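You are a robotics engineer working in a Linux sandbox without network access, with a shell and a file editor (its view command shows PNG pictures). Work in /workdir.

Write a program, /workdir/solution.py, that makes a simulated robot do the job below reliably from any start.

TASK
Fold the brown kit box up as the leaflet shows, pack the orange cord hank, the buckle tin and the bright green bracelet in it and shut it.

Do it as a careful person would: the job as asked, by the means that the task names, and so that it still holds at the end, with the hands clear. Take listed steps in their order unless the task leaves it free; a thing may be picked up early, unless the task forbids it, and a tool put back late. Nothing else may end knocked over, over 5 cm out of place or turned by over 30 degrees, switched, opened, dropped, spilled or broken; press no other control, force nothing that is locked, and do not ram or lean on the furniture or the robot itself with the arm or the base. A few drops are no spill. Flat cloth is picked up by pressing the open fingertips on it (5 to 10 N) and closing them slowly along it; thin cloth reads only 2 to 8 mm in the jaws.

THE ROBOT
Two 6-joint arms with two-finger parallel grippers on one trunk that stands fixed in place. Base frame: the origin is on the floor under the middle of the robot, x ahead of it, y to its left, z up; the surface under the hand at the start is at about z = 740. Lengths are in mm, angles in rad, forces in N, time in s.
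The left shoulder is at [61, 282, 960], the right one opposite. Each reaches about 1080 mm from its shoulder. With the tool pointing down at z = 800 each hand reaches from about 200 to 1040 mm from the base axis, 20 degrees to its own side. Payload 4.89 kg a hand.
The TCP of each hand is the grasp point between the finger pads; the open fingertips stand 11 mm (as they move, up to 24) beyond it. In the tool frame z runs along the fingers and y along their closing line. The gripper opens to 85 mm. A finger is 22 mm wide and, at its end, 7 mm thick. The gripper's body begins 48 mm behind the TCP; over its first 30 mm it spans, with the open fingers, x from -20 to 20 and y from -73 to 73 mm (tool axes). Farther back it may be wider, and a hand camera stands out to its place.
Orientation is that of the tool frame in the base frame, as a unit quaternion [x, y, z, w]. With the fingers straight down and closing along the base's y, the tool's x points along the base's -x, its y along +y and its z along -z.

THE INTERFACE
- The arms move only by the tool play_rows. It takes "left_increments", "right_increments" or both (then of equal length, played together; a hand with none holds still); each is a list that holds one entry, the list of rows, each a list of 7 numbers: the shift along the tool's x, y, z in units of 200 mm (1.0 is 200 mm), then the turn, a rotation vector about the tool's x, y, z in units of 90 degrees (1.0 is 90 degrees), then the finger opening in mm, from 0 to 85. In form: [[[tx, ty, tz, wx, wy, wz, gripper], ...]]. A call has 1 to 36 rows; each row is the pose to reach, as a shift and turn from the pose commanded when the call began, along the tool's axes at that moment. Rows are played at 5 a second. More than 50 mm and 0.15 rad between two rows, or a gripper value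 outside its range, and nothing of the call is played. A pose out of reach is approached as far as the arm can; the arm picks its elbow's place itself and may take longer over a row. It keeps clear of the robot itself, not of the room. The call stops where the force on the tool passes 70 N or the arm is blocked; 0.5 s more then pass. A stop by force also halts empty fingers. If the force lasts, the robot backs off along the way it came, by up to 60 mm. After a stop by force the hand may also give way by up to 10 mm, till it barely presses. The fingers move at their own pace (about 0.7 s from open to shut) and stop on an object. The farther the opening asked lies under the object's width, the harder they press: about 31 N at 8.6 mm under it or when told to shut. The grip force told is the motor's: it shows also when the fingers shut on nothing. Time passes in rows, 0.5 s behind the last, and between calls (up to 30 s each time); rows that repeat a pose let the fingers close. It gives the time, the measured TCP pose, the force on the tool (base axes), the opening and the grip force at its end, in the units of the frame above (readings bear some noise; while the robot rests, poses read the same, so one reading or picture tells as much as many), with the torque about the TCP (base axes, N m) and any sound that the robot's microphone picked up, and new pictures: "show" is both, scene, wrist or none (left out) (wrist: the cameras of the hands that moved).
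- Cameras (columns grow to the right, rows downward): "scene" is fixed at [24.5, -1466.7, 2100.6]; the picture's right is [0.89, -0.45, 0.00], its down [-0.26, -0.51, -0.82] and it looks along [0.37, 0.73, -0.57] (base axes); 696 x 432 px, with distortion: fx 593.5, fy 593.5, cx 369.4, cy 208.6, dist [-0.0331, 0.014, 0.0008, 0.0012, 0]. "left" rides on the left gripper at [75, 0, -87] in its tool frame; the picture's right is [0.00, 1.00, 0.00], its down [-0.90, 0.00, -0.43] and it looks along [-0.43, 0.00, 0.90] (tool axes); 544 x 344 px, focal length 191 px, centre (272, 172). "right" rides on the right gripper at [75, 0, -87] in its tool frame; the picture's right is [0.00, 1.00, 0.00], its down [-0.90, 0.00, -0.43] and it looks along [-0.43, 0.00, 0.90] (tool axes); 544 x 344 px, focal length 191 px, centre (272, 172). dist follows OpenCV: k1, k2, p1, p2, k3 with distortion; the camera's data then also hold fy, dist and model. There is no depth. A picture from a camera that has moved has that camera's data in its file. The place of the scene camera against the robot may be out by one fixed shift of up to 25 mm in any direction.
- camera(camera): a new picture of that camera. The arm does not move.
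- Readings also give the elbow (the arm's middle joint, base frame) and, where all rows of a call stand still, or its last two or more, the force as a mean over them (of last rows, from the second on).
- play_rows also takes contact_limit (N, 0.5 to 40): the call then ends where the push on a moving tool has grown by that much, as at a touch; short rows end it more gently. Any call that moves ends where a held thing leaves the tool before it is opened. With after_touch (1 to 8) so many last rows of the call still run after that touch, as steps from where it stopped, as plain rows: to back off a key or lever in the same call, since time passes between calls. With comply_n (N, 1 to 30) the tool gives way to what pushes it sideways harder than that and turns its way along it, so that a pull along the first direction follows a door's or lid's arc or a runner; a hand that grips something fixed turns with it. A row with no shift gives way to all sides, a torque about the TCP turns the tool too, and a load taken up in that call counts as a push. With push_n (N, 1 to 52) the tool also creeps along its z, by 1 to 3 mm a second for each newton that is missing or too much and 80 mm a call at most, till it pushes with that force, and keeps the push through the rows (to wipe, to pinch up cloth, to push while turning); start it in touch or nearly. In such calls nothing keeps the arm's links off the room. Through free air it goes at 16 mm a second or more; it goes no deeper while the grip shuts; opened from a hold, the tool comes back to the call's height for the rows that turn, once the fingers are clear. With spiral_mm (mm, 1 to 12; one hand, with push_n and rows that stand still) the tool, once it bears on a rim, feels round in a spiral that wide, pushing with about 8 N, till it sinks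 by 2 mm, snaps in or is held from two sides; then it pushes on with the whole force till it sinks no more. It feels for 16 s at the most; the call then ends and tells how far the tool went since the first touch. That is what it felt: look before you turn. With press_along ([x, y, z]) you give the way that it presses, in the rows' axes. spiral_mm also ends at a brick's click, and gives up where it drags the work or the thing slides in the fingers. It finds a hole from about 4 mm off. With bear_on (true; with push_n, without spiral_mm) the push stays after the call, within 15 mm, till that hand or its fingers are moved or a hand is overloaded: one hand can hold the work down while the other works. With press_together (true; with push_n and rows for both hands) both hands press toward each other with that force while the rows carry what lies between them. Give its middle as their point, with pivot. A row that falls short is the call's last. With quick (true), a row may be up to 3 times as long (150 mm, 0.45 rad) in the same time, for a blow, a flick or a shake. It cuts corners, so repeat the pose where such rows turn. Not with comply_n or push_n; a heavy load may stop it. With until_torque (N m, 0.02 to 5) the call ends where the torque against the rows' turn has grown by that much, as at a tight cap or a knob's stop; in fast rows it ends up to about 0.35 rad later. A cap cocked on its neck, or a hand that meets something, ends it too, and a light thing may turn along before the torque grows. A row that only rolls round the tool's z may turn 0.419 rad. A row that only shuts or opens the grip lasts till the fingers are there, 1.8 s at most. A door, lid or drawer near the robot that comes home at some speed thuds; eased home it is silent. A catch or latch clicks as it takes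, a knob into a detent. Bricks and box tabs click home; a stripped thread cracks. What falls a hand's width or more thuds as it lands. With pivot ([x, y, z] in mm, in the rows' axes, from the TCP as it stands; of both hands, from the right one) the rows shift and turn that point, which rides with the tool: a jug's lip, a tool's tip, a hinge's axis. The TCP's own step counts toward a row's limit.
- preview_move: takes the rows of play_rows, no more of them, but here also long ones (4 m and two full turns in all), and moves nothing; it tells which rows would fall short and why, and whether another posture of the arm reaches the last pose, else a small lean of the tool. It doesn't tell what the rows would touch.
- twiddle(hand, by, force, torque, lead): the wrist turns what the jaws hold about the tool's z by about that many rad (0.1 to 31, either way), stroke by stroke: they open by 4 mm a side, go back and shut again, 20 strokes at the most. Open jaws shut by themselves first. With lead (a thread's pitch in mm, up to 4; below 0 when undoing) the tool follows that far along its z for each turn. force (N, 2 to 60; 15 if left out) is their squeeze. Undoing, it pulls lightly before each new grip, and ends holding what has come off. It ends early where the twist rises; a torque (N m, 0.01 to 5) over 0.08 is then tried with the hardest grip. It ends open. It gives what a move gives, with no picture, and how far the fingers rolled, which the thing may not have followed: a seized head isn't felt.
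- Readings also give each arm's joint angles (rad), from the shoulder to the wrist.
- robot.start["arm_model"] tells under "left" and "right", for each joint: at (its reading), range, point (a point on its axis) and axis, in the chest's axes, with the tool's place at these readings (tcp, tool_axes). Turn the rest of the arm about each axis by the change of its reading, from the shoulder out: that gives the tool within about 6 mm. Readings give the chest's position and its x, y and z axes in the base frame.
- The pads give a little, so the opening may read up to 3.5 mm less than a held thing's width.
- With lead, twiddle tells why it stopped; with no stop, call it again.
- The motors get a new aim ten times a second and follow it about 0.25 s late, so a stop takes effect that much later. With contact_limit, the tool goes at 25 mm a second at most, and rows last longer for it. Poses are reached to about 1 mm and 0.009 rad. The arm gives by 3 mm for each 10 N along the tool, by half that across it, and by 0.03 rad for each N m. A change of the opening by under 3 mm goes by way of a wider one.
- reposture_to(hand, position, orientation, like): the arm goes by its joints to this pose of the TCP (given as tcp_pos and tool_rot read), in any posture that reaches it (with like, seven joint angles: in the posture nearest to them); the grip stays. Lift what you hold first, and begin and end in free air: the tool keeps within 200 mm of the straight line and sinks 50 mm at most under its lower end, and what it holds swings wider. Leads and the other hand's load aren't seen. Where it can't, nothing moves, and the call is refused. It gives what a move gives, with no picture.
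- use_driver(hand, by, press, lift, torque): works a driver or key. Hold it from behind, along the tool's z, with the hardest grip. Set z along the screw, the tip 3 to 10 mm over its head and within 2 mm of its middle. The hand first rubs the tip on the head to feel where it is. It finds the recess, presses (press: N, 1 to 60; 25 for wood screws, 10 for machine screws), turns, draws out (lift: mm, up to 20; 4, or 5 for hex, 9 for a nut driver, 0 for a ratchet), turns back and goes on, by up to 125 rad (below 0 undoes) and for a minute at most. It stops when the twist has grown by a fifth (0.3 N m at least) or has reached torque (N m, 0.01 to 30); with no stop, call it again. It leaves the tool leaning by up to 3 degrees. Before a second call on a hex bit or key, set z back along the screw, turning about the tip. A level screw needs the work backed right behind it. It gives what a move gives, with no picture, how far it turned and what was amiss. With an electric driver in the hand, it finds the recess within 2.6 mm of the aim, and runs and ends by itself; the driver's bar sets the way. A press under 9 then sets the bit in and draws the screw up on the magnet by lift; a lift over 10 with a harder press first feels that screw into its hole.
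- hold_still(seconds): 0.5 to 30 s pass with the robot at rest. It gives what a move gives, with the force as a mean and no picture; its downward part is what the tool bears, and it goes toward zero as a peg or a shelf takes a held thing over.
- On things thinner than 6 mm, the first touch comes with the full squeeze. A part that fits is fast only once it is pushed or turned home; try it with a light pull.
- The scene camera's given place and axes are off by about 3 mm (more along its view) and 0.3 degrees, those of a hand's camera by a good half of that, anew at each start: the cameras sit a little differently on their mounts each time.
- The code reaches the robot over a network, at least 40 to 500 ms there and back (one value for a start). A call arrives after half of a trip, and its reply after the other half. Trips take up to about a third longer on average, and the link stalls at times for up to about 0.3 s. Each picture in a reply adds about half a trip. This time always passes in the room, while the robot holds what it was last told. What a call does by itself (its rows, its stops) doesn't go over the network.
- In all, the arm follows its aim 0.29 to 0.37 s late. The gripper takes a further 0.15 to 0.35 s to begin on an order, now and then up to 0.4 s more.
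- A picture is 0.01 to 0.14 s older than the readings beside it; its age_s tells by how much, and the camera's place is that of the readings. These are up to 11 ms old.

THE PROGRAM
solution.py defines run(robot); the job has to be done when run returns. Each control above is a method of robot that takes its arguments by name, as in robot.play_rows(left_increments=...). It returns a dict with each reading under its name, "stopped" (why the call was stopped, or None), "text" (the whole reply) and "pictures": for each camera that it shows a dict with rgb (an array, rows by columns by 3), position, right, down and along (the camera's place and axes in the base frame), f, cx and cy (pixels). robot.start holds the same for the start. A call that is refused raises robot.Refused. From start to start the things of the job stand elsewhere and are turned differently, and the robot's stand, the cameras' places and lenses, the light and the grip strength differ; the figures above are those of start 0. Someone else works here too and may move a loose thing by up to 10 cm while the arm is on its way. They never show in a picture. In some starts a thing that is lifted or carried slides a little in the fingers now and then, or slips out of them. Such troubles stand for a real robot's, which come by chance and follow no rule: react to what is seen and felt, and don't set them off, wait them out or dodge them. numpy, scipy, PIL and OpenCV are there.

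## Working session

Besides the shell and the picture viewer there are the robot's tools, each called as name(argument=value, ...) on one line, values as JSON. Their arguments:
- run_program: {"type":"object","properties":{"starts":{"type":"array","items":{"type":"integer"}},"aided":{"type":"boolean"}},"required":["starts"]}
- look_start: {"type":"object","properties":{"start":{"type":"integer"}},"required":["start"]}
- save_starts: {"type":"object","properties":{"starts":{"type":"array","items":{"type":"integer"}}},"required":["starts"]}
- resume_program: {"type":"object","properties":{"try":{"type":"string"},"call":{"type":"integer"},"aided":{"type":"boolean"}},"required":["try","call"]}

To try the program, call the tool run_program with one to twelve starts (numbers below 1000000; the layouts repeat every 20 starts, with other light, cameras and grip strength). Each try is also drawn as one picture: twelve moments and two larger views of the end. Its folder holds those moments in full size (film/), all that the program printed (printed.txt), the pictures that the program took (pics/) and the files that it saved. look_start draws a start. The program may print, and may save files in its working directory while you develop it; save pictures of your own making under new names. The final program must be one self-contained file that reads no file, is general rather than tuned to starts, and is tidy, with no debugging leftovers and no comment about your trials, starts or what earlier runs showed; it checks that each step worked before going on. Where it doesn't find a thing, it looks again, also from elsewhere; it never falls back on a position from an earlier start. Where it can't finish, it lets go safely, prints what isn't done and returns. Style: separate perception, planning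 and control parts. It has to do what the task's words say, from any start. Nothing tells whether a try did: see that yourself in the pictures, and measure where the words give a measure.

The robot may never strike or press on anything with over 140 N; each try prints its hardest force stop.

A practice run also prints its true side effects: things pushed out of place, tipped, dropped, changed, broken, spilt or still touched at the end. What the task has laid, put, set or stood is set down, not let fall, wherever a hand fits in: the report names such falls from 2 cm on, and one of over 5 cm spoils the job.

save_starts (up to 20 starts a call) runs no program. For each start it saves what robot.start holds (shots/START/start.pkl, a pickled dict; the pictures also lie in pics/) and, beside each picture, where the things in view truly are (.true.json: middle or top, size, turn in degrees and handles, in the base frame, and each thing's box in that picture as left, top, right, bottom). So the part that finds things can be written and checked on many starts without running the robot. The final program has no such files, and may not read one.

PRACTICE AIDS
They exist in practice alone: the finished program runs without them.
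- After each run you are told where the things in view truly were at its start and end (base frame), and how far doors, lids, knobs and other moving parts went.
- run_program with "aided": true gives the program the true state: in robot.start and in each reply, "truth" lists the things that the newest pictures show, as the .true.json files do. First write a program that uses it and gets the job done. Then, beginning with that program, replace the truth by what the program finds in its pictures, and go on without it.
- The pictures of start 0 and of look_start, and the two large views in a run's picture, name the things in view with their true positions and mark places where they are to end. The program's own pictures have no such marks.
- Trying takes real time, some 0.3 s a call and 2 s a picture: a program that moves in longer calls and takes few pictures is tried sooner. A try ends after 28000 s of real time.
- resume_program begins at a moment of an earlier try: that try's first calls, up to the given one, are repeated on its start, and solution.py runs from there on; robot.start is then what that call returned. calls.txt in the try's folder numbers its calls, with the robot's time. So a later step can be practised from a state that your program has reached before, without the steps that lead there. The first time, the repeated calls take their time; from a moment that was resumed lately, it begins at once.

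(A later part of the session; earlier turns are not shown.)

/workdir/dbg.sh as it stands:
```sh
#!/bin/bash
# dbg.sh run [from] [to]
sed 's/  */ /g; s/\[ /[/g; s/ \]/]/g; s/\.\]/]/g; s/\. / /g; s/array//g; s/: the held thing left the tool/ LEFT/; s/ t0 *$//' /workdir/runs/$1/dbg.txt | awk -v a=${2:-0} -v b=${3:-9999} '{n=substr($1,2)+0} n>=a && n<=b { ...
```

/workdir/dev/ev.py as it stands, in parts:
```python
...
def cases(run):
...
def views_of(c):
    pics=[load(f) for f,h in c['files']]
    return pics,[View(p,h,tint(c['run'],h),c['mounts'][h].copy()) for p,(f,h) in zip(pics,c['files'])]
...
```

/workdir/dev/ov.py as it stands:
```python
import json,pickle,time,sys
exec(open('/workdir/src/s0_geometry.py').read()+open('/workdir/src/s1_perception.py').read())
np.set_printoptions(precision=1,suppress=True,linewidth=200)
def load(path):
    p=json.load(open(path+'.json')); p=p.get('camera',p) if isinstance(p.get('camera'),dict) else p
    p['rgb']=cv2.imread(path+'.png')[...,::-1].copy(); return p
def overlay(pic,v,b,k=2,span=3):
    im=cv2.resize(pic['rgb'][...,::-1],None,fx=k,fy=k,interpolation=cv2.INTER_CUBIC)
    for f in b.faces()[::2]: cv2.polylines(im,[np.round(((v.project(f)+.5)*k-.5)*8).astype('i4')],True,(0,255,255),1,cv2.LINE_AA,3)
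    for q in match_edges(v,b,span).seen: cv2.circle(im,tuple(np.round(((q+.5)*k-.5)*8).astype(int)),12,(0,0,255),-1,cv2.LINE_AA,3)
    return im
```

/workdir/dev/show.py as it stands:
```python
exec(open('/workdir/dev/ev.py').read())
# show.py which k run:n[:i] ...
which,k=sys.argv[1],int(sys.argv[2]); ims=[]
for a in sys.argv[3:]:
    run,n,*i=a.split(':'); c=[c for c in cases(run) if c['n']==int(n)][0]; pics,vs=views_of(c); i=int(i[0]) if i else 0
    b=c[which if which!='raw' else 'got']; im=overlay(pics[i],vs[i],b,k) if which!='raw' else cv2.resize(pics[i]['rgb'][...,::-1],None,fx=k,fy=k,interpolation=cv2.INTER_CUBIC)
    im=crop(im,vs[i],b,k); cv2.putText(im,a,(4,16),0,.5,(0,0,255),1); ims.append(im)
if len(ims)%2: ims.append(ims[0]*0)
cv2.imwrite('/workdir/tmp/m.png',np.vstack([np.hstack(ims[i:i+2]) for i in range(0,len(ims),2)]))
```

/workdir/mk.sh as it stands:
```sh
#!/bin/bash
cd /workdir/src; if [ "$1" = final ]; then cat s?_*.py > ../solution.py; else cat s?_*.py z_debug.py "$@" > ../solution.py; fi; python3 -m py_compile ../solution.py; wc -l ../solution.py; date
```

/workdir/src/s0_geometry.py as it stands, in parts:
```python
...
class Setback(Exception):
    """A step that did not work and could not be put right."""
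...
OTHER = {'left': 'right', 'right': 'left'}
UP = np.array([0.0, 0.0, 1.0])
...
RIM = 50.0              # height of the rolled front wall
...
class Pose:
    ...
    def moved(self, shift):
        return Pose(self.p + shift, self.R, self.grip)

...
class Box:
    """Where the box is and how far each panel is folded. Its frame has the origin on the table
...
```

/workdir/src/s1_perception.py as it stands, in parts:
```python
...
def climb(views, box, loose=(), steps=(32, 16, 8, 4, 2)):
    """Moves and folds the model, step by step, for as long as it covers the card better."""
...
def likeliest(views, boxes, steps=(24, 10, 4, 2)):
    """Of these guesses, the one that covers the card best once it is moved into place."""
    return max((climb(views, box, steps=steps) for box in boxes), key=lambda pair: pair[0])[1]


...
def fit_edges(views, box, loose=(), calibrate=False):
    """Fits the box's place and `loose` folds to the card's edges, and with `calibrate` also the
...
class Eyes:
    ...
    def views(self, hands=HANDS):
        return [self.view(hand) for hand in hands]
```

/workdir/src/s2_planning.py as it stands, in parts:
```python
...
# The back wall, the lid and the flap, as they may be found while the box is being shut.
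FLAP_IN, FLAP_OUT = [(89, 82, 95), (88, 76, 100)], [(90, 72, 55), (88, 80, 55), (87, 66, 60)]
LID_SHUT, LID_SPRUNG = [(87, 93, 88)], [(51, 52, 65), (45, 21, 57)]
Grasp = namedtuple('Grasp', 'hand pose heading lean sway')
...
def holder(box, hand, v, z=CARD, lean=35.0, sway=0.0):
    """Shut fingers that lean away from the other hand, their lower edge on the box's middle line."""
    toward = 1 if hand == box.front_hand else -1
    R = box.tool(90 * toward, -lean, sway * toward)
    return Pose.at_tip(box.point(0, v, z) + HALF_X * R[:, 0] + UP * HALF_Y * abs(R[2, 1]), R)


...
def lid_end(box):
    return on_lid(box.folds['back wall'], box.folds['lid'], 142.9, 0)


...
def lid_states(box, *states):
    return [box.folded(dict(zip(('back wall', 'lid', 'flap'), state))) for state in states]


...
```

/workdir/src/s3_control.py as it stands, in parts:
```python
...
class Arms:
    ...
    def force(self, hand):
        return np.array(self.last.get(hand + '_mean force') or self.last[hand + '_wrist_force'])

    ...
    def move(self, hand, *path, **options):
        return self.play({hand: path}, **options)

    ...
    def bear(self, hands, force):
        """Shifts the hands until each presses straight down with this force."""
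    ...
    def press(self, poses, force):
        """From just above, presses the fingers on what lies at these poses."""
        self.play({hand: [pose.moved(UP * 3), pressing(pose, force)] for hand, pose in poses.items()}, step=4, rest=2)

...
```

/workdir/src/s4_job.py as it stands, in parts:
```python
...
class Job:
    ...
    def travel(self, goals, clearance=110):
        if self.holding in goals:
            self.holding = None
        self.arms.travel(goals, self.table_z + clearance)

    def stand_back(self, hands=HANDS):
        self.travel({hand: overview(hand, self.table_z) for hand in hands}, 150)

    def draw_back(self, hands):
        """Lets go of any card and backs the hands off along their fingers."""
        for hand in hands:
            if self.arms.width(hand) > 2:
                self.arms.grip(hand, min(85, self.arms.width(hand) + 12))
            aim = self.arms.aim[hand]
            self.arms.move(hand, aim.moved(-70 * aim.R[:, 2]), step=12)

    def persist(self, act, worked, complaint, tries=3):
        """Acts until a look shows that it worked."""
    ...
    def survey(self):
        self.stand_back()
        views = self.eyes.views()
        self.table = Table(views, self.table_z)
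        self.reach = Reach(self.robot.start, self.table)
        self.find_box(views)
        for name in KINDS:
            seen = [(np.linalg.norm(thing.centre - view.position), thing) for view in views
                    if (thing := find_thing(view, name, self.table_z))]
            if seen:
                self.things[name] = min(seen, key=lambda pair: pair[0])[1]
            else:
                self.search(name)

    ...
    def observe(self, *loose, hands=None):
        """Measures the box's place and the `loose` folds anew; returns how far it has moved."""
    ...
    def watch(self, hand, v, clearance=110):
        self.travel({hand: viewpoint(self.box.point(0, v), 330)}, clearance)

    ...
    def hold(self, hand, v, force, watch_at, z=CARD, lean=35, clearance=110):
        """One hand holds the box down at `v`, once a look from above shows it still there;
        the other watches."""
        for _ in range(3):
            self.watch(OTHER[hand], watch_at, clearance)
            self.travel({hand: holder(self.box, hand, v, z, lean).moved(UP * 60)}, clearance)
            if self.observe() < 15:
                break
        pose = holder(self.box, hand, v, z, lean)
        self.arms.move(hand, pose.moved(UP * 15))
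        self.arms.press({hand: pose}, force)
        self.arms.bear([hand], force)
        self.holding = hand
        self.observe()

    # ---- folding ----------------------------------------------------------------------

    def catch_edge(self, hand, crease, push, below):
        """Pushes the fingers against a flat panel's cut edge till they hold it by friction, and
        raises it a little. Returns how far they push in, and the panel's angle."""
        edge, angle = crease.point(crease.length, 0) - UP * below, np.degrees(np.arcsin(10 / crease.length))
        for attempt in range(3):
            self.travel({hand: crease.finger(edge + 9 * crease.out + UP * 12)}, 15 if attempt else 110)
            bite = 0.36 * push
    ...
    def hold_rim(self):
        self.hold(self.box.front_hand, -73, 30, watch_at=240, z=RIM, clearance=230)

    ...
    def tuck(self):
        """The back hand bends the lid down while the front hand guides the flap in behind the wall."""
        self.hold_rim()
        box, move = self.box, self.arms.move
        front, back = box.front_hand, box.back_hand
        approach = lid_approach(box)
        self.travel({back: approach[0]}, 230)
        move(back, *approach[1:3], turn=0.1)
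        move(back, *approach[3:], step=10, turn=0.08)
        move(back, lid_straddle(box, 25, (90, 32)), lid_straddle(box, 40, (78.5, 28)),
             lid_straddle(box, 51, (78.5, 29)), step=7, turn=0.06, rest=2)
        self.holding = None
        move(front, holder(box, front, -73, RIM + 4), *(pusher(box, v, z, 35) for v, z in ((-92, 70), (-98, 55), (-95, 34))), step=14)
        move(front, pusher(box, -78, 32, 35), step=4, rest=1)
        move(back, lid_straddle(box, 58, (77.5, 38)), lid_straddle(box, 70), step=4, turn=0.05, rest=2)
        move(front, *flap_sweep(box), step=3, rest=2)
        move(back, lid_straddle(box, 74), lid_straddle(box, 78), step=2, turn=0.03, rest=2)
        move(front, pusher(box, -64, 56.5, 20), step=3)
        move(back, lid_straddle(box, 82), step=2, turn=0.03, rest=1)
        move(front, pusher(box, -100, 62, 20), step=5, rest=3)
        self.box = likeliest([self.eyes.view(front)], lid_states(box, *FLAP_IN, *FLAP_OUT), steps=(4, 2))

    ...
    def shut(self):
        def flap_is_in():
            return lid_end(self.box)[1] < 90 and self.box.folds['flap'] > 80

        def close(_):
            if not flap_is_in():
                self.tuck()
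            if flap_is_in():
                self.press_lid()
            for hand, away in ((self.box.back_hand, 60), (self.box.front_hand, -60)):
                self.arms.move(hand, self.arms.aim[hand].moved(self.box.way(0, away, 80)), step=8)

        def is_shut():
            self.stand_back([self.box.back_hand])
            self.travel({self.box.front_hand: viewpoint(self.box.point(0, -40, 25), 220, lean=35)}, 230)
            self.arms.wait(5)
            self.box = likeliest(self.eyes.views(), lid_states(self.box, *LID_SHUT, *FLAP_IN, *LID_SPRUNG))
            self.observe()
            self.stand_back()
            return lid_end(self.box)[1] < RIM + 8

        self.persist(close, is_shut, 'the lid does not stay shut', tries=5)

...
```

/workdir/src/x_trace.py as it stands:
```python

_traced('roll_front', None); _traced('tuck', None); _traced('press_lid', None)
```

```bash
cd /workdir && cat dev/ev.py; python3 - <<'P'
import pickle
L=pickle.load(open('runs/047_start19/log.pkl','rb'))
for e in L:
    if e['n']>=310:
        if 'fit' in e: print(e['n'],'fit',{k:round(float(v)) for k,v in e['guess'][2].items() if k in('back wall','lid','flap')},{k:round(float(v),1) for k,v in e['got'][2].items() if k in('back wall','lid','flap')})
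        else: print(e['n'],e['cam'],e['truth'] and {k:round(t['now']) for k,t in e['truth'].items() if k in('back wall','lid','lid flap')})
P
```

```text
exec(open('/workdir/dev/ov.py').read())
import functools
@functools.lru_cache(None)
def tint(run,h):
    import glob
    return table_tint(load(sorted(f for f in glob.glob(f'/workdir/runs/{run}/pics/*_{h}.png') if '000_' not in f)[0][:-4]))
def truth_box(T,b):
    if not T or 'box' not in T: return None
    t=T['box']; tb=Box([*t['centre'][:2],b.origin[2]],t['yaw']+90,b.folds); f={}
    m={'left':'near','right':'far'} if tb.flip==1 else {'left':'far','right':'near'}
    for k,v in T.items():
        if 'now' in v:
            n=' '.join(m.get(w,w) for w in k.replace('lid wing','wing').replace('lid flap','flap').split())
            f[n]=v['now']
    return tb.folded(f)
def cases(run):
    L=pickle.load(open(f'/workdir/runs/{run}/log.pkl','rb')); cams=[]; T={}; out=[]
    import glob; fs=sorted(f[:-4] for f in glob.glob(f'/workdir/runs/{run}/pics/*.png') if '/000_' not in f)
    for e in L:
        if 'cam' in e:
            e['file']=fs[len(cams)]; assert e['file'].endswith(e['cam']); cams.append(e)
            if e['truth']: T=T|e['truth']
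        elif 'fit' in e:
            cs=cams[-len(e['fit']):]; g=Box(*e['guess'])
            out.append(dict(run=run,n=e['n'],files=[(c['file'],c['cam']) for c in cs],mounts=e['mounts'],guess=g,got=Box(*e['got']),loose=e['loose'],truth=truth_box(T,g)))
    return out
def views_of(c):
    pics=[load(f) for f,h in c['files']]
    return pics,[View(p,h,tint(c['run'],h),c['mounts'][h].copy()) for p,(f,h) in zip(pics,c['files'])]
def crop(im,v,b,k,size=(620,460)):
    q=np.vstack([v.project(f) for f in b.faces()]); c=(q.min(0)+q.max(0))/2*k
    c=np.clip(c,np.array(size)/2,np.array(im.shape[1::-1])-np.array(size)/2)
    return cv2.getRectSubPix(im,size,tuple(np.round(c)+.5))
312 right {'back wall': 87, 'lid': 85, 'lid flap': 92}
321 left {'lid': 94, 'lid flap': 86, 'back wall': 87}
322 right {'lid': 94, 'lid flap': 86, 'back wall': 87}
323 left {'lid': 94, 'lid flap': 86, 'back wall': 87}
324 right {'lid': 94, 'lid flap': 86, 'back wall': 87}
324 fit {'back wall': 87, 'lid': 93, 'flap': 88} {'back wall': 87.4, 'lid': 85.6, 'flap': 88.0}
335 left {'lid': 94, 'lid flap': 86, 'back wall': 87}
336 right {'lid': 94, 'lid flap': 86, 'back wall': 87}
337 left {'lid': 94, 'lid flap': 86, 'back wall': 87}
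338 right {'lid': 94, 'lid flap': 86, 'back wall': 87}
338 fit {'back wall': 87, 'lid': 93, 'flap': 88} {'back wall': 87.1, 'lid': 86.8, 'flap': 88.0}
349 left {'lid': 94, 'lid flap': 86, 'back wall': 87}
350 right {'lid': 94, 'lid flap': 86, 'back wall': 87}
351 left {'lid': 94, 'lid flap': 86, 'back wall': 87}
352 right {'lid': 94, 'lid flap': 86, 'back wall': 87}
352 fit {'back wall': 87, 'lid': 93, 'flap': 88} {'back wall': 87.2, 'lid': 92.6, 'flap': 88.0}
```

```bash
cd /workdir && python3 dev/show.py got 3 047_start19:324:0 047_start19:324:1 047_start19:352:0 047_start19:352:1
```

```text
(no output)
```

View /workdir/tmp/m.png

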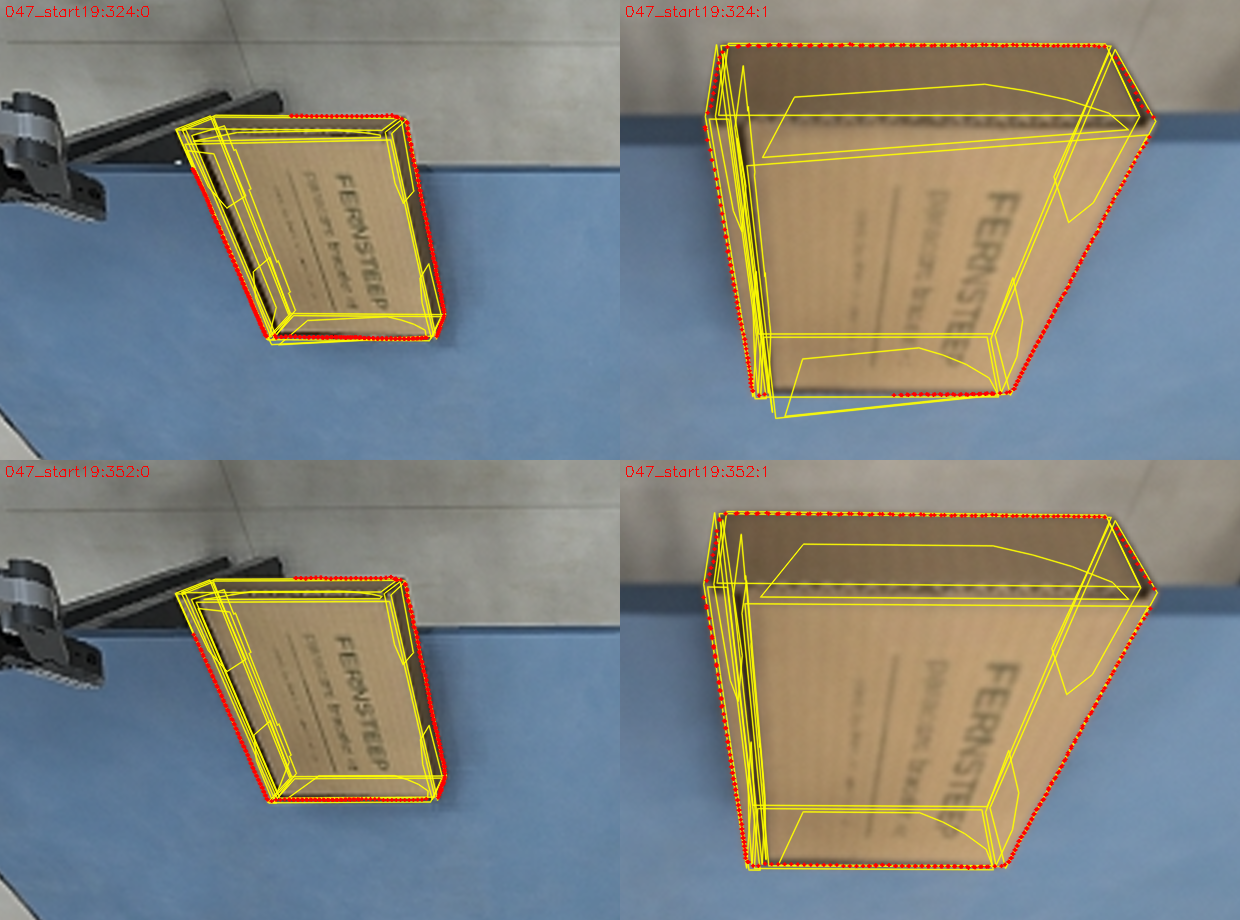

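```bash
cd /workdir && cat > dev/t7.py <<'P'
exec(open('/workdir/dev/ev.py').read())
import glob,os
from multiprocessing import Pool
def job(run):
    out=[]
    try: cs=cases(run)
    except Exception as e: return out
    for c in cs:
        g=c['guess']
        if len(c['files'])==2 and g.folds['flap']>64 and c['truth'] is not None and g.folds['lid']>45:
            pics,vs=views_of(c); t=c['truth']
            b=Box(g.origin+[3,-5,0],g.heading+1,g.folds)
            sc=[climb(vs,x,steps=(24,10,4,2,1))[0] for x in lid_states(b,(87,93,88),(87,89,90),(89,82,95),(88,76,100),(51,52,65))]
            out.append(f"{run}:{c['n']} true {t.folds['back wall']:.0f} {t.folds['lid']:.0f} {t.folds['flap']:.0f}  {np.round(np.array(sc)-sc[0])}")
    return out
runs=[os.path.basename(p) for p in sorted(glob.glob('/workdir/runs/0[34]*_start*')) if os.path.exists(p+'/log.pkl')]
with Pool(4) as p:
    for o in p.map(job,runs):
        for l in o: print(l)
P
python3 dev/t7.py
```

```text
multiprocessing.pool.RemoteTraceback: 
"""
Traceback (most recent call last):
  File "/workdir/dev/t7.py", line 13, in job
    sc=[climb(vs,x,steps=(24,10,4,2,1))[0] for x in lid_states(b,(87,93,88),(87,89,90),(89,82,95),(88,76,100),(51,52,65))]
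                                                    ^^^^^^^^^^
NameError: name 'lid_states' is not defined
"""

The above exception was the direct cause of the following exception:

Traceback (most recent call last):
  File "/workdir/dev/t7.py", line 18, in <module>
    for o in p.map(job,runs):
             ~~~~~^^^^^^^^^^
NameError: name 'lid_states' is not defined
```

```bash
cd /workdir && sed -i "1a exec(open('/workdir/src/s2_planning.py').read())" dev/t7.py && python3 dev/t7.py
```

```text
036_start1:364 true 45 56 17  [   0.  -64. -391. -705. 5571.]
036_start1:398 true 45 57 0  [   0. -120. -477. -710. 5804.]
036_start1:432 true 50 56 -46  [    0.  -131.  -556. -1011.  1742.]
036_start1:438 true 50 56 -46  [    0.  -139.  1001.  2511. 19336.]
036_start1:438 true 50 56 -46  [    0.  -310.   884.  2397. 19224.]
036_start1:471 true 50 56 -47  [    0.  -120.  -716. -1426.  2135.]
036_start4:358 true 45 21 57  [    0.    51.  4572. -3227.  3858.]
036_start4:358 true 45 21 57  [   0.   28.   80.  134. -638.]
037_start1:360 true 86 49 81  [    0.  -241.  -460.  -667. 11396.]
037_start1:408 true 87 93 86  [    0.  -146.  -416. -1069. -8749.]
037_start4:366 true 87 94 86  [    0.  -126.  -404. -1057. -8140.]
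038_start17:394 true 87 94 86  [    0.  -127.  -332. -1026. -8393.]
038_start3:344 true 87 94 86  [    0.  -143.  -491. -1163. -8206.]
038_start7:356 true 87 94 86  [    0.  -157.  -427. -1052. -8958.]
044_start0:336 true 87 94 86  [    0.  -108.  -459. -1089. -7545.]
044_start10:314 true 87 94 86  [    0.  -133.  -280. -1042. -7482.]
044_start2:363 true 87 94 86  [    0.   -71.  -289. -1008. -7876.]
044_start6:370 true 87 94 86  [    0.   -92.  -316. -1019. -7476.]
044_start8:341 true 87 94 86  [    0.  -128.  -398.  -998. -7877.]
044_start9:340 true 87 94 86  [    0.   -68.  -377. -1061. -8245.]
047_start11:315 true 87 94 86  [    0.  -109.  -326. -1025. -8379.]
047_start12:335 true 87 94 86  [    0.  -128.  -490. -1078. -8401.]
047_start13:342 true 87 94 86  [    0.  -102.  -384.  -971. -7496.]
047_start14:330 true 87 94 86  [    0.  -132.  -340. -1028. -7654.]
047_start15:429 true 87 94 86  [    0.  -136.  -592. -1558. -9019.]
047_start16:362 true 87 94 85  [    0.   -97.  -324. -1008. -7648.]
047_start18:331 true 87 94 86  [    0.  -275.  -323. -1060. -7731.]
047_start19:324 true 87 94 86  [    0.    -6.  -282.  -932. -8016.]
047_start19:338 true 87 94 86  [    0.  -100.  -301.  -947. -8174.]
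047_start19:352 true 87 94 86  [    0.  -130.  -353. -1071. -8381.]
047_start5:344 true 87 94 86  [    0.  -154.  -315. -1115. -7586.]
```

```bash
cd /workdir && ./dbg.sh 047_start15 | grep -n -A45 -- '-- tuck' | head -60; for s in 5 11 12 13 14 16 18; do echo $s; ./dbg.sh 047_start$s | grep -A10 -- '-- tuck' | sed -n '5,9p'; done
```

```text
84:#355  -- tuck
85-#356  B*[242.1 219] f[-0 -0.1] w0.2
86-#357  F*[-67.9 114.2] f[-0.1 -0.2] w0.1
87-#358  F*[-62.5 115.4] f[0.3 0.4] w0.1
88-#360  box lr [673.3 2.9] -88.4 q0.88 err[0.3 0.1] -0.4
89-#361  F*[-62.2 71.9] f[0.1 -0.2] w0.1
90-#362  F*[-60.3 40.7] f[1.3 2] w0.1
91-#363  F*[-60.3 35.1] f[1.1 2.1] w0.1
92-#364  F*[-61.1 29.2] f[0.6 1] w0.1
93-#365  box r [673.8 20.9] -87.9 q0.98 err[0.8 0.1] 0.1
94-#366  B*[280 231] f[-0.2 1.1] w70.3
95-#367  B*[223.9 53.8] f[0.4 -0.4] w70.3
96-#368  B*[104.6 63.5] f[-0.4 0.2] w70.3
97-#369  B*[57 56.8] f[0.5 -0.1] w70.3
98-#370  F*[-101.3 25.2] f[-0.2 -0.2] w0.1
99-#371  F*[-84.2 23.3] f[-0.2 0.3] w0.1
100-#372  B*[45.8 55.5] f[0.8 0.5] w70.3
101-#373  F*[-68.3 51.8] f[-0.1 -0.1] w0.1
102-#374  B*[43.8 51.7] f[0.2 -0] w70.3
103-#375  F*[-71.6 51.4] f[-0.3 -0.3] w0.1
104-#376  B*[43.6 49.6] f[0.5 0.2] w70.3
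105-#377  F*[-108.2 56.8] f[0.1 -0] w0.1
106-#389  box lr [668.2 140.6] -87.5 q0.93 err[1.2 0.5] 0.5
107:#390  -- tuck
108-#391  B*[241 217.8] f[0.9 0.5] w0.0
109-#392  F*[-64.6 118] f[0.4 0.5] w0.1
110-#394  box lr [667.8 140.2] -87.5 q0.87 err[0.7 0.8] 0.5
111-#395  F*[-64.2 72.9] f[-0.8 -0.2] w0.1
112-#396  F*[-64.3 55.6] f[1 29.1] w0.1
113-#397  F*[-64.2 55.6] f[0.5 27.1] w0.1
114-#398  F*[-63.8 55.6] f[-1.5 29.6] w0.1
115-#399  box r [668.1 140.2] -87.6 q0.90 err[1.1 0.9] 0.4
116-#400  F[-63.7 55.7] f[-1.8 29.8] w0.1 B*[279.7 228.6] f[-1.3 -0.3] w70.8
117-#401  F[-63.8 55.7] f[-0.7 29.3] w0.1 B*[220.7 49.8] f[1.4 0.4] w70.8
118-#402  F[-63.8 55.7] f[-1.7 30.4] w0.1 B*[102 62.3] f[1.1 0.6] w70.6
119-#403  F[-63.8 55.7] f[-1.7 29.7] w0.1 B*[55.9 56.1] f[2.2 0.6] w70.8
120-#404  F*[-103.7 28.3] f[-0.7 -0.2] w0.1 B[55.5 55.6] f[0.9 2.3] w70.8
121-#405  F*[-87.1 27.6] f[-3.3 1.6] w0.1 B[55.9 55.4] f[1.6 0.3] w70.8
122-#406  F[-87.9 26.6] f[-5.2 0.2] w0.1 B*[45 53.7] f[5.5 -0] w70.4
123-#407  >> row 11 (right hand) LEFT
124-#409  F*[-71.2 52.8] f[-3.3 -0.1] w0.1 B[48 59.1] f[2.2 8.1] w72.2
125-#410  F[-70.9 53.2] f[-2.2 0] w0.1 B*[45 54.5] f[2.1 8.8] w62.5
126-#411  F*[-74.5 52.2] f[-2.2 -0.1] w0.1 B[45.5 53.4] f[1.4 3.4] w71.4
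127-#412  F[-74.8 52] f[-2.3 -0.9] w0.1 B*[44.2 51.1] f[1.8 4.7] w71.4
128-#413  >> row 4 (right hand) LEFT
129-#415  F*[-111.4 57.8] f[-0.1 -0] w0.1 B[42.5 48.9] f[1.2 2.6] w70.7
130-#416  -- press_lid
131-#417  F*[-36.7 87.8] f[-0.4 0.1] w0.1 B[48.8 48.7] f[1.7 2.5] w70.8
132-#419  F*[-37.8 51.1] f[0.1 0.4] w0.1
133-#429  box lr [668.6 152.9] -87.6 q0.95 err[1.7 -0.8] 0.4
134-#431  end fw=89 iw=85 lfe=90 lid=94 lf=86 rfe=90 rlw=94 rs=90 wt=94 cpu 18
5
#312  F*[-63.1 115.3] f[-0.2 -0.4] w0.1
#314  box lr [675.5 -3] 90.9 q0.81 err[-0.5 -0] -0.1
#315  F*[-62.6 69.6] f[0.2 0.1] w0.1
#316  F*[-62.9 55.6] f[-0.4 34] w0.1
#317  F*[-63 55.7] f[0.1 28.4] w0.1
11
#285  F*[-62.7 70.7] f[-0.1 0] w0.0
#286  F*[-63.1 55.3] f[0.1 28.1] w0.0
#287  F*[-63.2 55.4] f[0.9 29.8] w0.0
#288  box r [686.8 2.1] -90.7 q0.95 err[-0.2 0.9] 0.3
#289  F[-64 55.5] f[1.1 29.7] w0.0 B*[279.1 230.6] f[0.2 -0.1] w70.4
12
#302  box lr [680.3 -5.5] 88.5 q0.85 err[0.3 -0.5] -0.5
#303  F*[-62.9 70.7] f[-0.7 0.5] w0.3
#304  F*[-63.4 55.5] f[1.3 29.4] w0.3
#305  F*[-63.3 55.5] f[1.2 27.4] w0.3
#306  box l [680.5 -5.6] 88.5 q0.92 err[0.5 -0.5] -0.5
13
#306  F*[-64.4 115] f[-1 0] w0.0
#308  box lr [691.1 -3.4] 92.1 q0.81 err[0.1 0.6] 0.1
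#309  B[240 218.7] f[-0.4 0] w0.0 F*[-61.6 71.3] f[0.7 0.2] w0.0
#310  F*[-64.3 55.4] f[0.2 28.7] w0.0
#311  F*[-64.5 55.4] f[0.9 29.9] w0.0
14
#301  box lr [673.2 -2.1] 89.5 q0.89 err[-0.8 -0.1] -0.5
#302  F*[-63.8 71.3] f[0 0.9] w0.0
#303  F*[-63 55.7] f[0.4 27.8] w0.0
#304  F*[-63 55.6] f[1 28] w0.0
#305  box l [674 -0.9] 89.6 q0.94 err[-0 1.1] -0.4
16
#328  F*[-64.7 114.8] f[-0.6 1.1] w0.0
#330  box lr [674.4 -1] 90.4 q0.90 err[0.4 -1] -0.6
#331  F*[-66.9 70.2] f[-0.4 0.4] w0.0
#332  F*[-65.9 55.8] f[-0.4 30.6] w0.0
#333  F*[-66.4 55.8] f[0.7 27.5] w0.0
18
#301  F*[-63.5 72.4] f[-0.1 -0.3] w0.0
#302  F*[-64.2 55.9] f[0.5 31.9] w0.0
#303  F*[-64.2 56] f[1 28.4] w0.0
#304  F*[-64.1 56] f[0.5 28.8] w0.0
#305  box l [675.4 0.8] 90.5 q0.87 err[0.4 -1.2] 0.5
```

```bash
cd /workdir && python3 - <<'P'
p='src/s4_job.py'; s=open(p).read()
old=s[s.index("        for _ in range(3):\n            self.watch(OTHER[hand], watch_at, clearance)"):s.index("    # ---- folding ---")]
new='''        for _ in range(5):
            self.watch(OTHER[hand], watch_at, clearance)
            self.travel({hand: holder(self.box, hand, v, z, lean).moved(UP * 60)}, clearance)
            if self.observe() > 15:
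                continue
            pose = holder(self.box, hand, v, z, lean)
            self.arms.move(hand, pose.moved(UP * 15))
            self.arms.press({hand: pose}, force)
            if self.arms.force(hand)[2] > force / 3:
                self.arms.bear([hand], force)
                self.holding = hand
                self.observe()
                return
            self.draw_back([hand])
        raise Setback('the box could not be held down')

'''
s=s.replace(old,new)
s=s.replace("self.hold(self.box.front_hand, -73, 30,","self.hold(self.box.front_hand, -75, 30,").replace("holder(box, front, -73, RIM + 4)","holder(box, front, -75, RIM + 4)")
old=s[s.index("            self.box = likeliest(self.eyes.views(), lid_states(self.box, *LID_SHUT"):s.index("        self.persist(close, is_shut")]
new='''            views = self.eyes.views()
            self.box, found = fit_edges(views, likeliest(views, lid_states(self.box, LID_SHUT, *FLAP_IN, *LID_SPRUNG)))
            flush = found > 0.55 and lid_end(self.box)[1] < RIM
            if not flush:
                self.observe()
            self.stand_back()
            return flush

'''
s=s.replace(old,new)
open(p,'w').write(s)
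p='src/s2_planning.py'; s=open(p).read()
s=s.replace("FLAP_IN, FLAP_OUT = [(89, 82, 95), (88, 76, 100)],","FLAP_IN, FLAP_OUT = [(87, 87, 91), (89, 82, 95), (88, 76, 100)],").replace("LID_SHUT, LID_SPRUNG = [(87, 93, 88)],","LID_SHUT, LID_SPRUNG = (87, 93, 88),")
open(p,'w').write(s)
P
grep -n "LID_SHUT\|FLAP_IN" src/*.py; ./mk.sh x_trace.py; cat dev/dryall.sh
cat > dev/t7.py <<'P'
exec(open('/workdir/dev/ev.py').read())
exec(open('/workdir/src/s2_planning.py').read())
import glob,os
from multiprocessing import Pool
def job(run):
    out=[]
    try: cs=cases(run)
    except Exception as e: return out
    for c in cs:
        g=c['guess']
        if len(c['files'])==2 and g.folds['flap']>64 and c['truth'] is not None and g.folds['lid']>45:
            pics,vs=views_of(c); t=c['truth']
            for d in ([3,-5,0],[-2,12,0],[60,70,0]):
                b=Box(g.origin+d,g.heading+1,g.folds)
                x,q=fit_edges(vs,likeliest(vs,lid_states(b,LID_SHUT,*FLAP_IN,*LID_SPRUNG)))
                out.append(f"{x.folds['lid']} q{q:.2f}")
            out.append(f"{run}:{c['n']} true {t.folds['lid']:.0f}\n")
    return out
runs=[os.path.basename(p) for p in sorted(glob.glob('/workdir/runs/0[34]*_start*')) if os.path.exists(p+'/log.pkl')]
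with Pool(4) as p:
    for o in p.map(job,runs): print(' '.join(o),end='')
P
python3 dev/t7.py
```

```text
src/s2_planning.py:21:FLAP_IN, FLAP_OUT = [(87, 87, 91), (89, 82, 95), (88, 76, 100)], [(90, 72, 55), (88, 80, 55), (87, 66, 60)]
src/s2_planning.py:22:LID_SHUT, LID_SPRUNG = (87, 93, 88), [(51, 52, 65), (45, 21, 57)]
src/s4_job.py:534:        self.box = likeliest([self.eyes.view(front)], lid_states(box, *FLAP_IN, *FLAP_OUT), steps=(4, 2))
src/s4_job.py:558:            self.box, found = fit_edges(views, likeliest(views, lid_states(self.box, LID_SHUT, *FLAP_IN, *LID_SPRUNG)))
1688 ../solution.py
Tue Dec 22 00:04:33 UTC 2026
cd /workdir; python3 dev/dry.py 0 1 2 3 4 5 6 7 8 9 > tmp/d1.txt 2>&1 & python3 dev/dry.py 10 11 12 13 14 15 16 17 18 19 > tmp/d2.txt 2>&1; wait; cat tmp/d1.txt tmp/d2.txt | sed "s/array//g; s/\. / /g; s/\.\]/]/g; s/  */ /g; s/'//g" | cut -c1-420
52 q0.67 52 q0.67 52 q0.67 036_start1:364 true 56
 52 q0.66 52 q0.66 52 q0.65 036_start1:398 true 57
 52 q0.67 52 q0.67 52 q0.67 036_start1:432 true 56
 52 q0.46 52 q0.46 52 q0.46 036_start1:438 true 56
 52 q0.45 52 q0.45 52 q0.16 036_start1:438 true 56
 52 q0.68 52 q0.68 52 q0.68 036_start1:471 true 56
21 q0.85 21 q0.85 21 q0.85 036_start4:358 true 21
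 76 q0.08 76 q0.09 76 q0.09 036_start4:358 true 21
52 q0.71 52 q0.72 52 q0.72 037_start1:360 true 49
 93 q0.98 93 q0.98 93 q0.98 037_start1:408 true 93
93 q0.98 93 q0.98 93 q0.98 037_start4:366 true 94
93 q0.95 93 q0.95 93 q0.95 038_start17:394 true 94
93 q0.91 93 q0.91 93 q0.91 038_start3:344 true 94
93 q0.97 93 q0.98 93 q0.98 038_start7:356 true 94
93 q0.99 93 q0.99 93 q0.99 044_start0:336 true 94
93 q0.97 93 q0.97 93 q0.97 044_start10:314 true 94
93 q0.97 93 q0.98 93 q0.98 044_start2:363 true 94
93 q0.97 93 q0.97 93 q0.97 044_start6:370 true 94
93 q0.98 93 q0.98 93 q0.98 044_start8:341 true 94
93 q0.95 93 q0.95 93 q0.95 044_start9:340 true 94
93 q0.97 93 q0.96 93 q0.96 047_start11:315 true 94
93 q0.99 93 q0.99 93 q0.99 047_start12:335 true 94
93 q0.94 93 q0.94 93 q0.94 047_start13:342 true 94
93 q0.98 93 q0.98 93 q0.98 047_start14:330 true 94
93 q0.95 93 q0.95 93 q0.94 047_start15:429 true 94
93 q0.98 93 q0.99 93 q0.99 047_start16:362 true 94
93 q0.97 93 q0.98 93 q0.98 047_start18:331 true 94
93 q0.94 93 q0.94 93 q0.94 047_start19:324 true 94
 93 q0.96 93 q0.96 93 q0.96 047_start19:338 true 94
 93 q0.95 93 q0.95 93 q0.95 047_start19:352 true 94
93 q0.99 93 q0.99 93 q0.99 047_start5:344 true 94
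```

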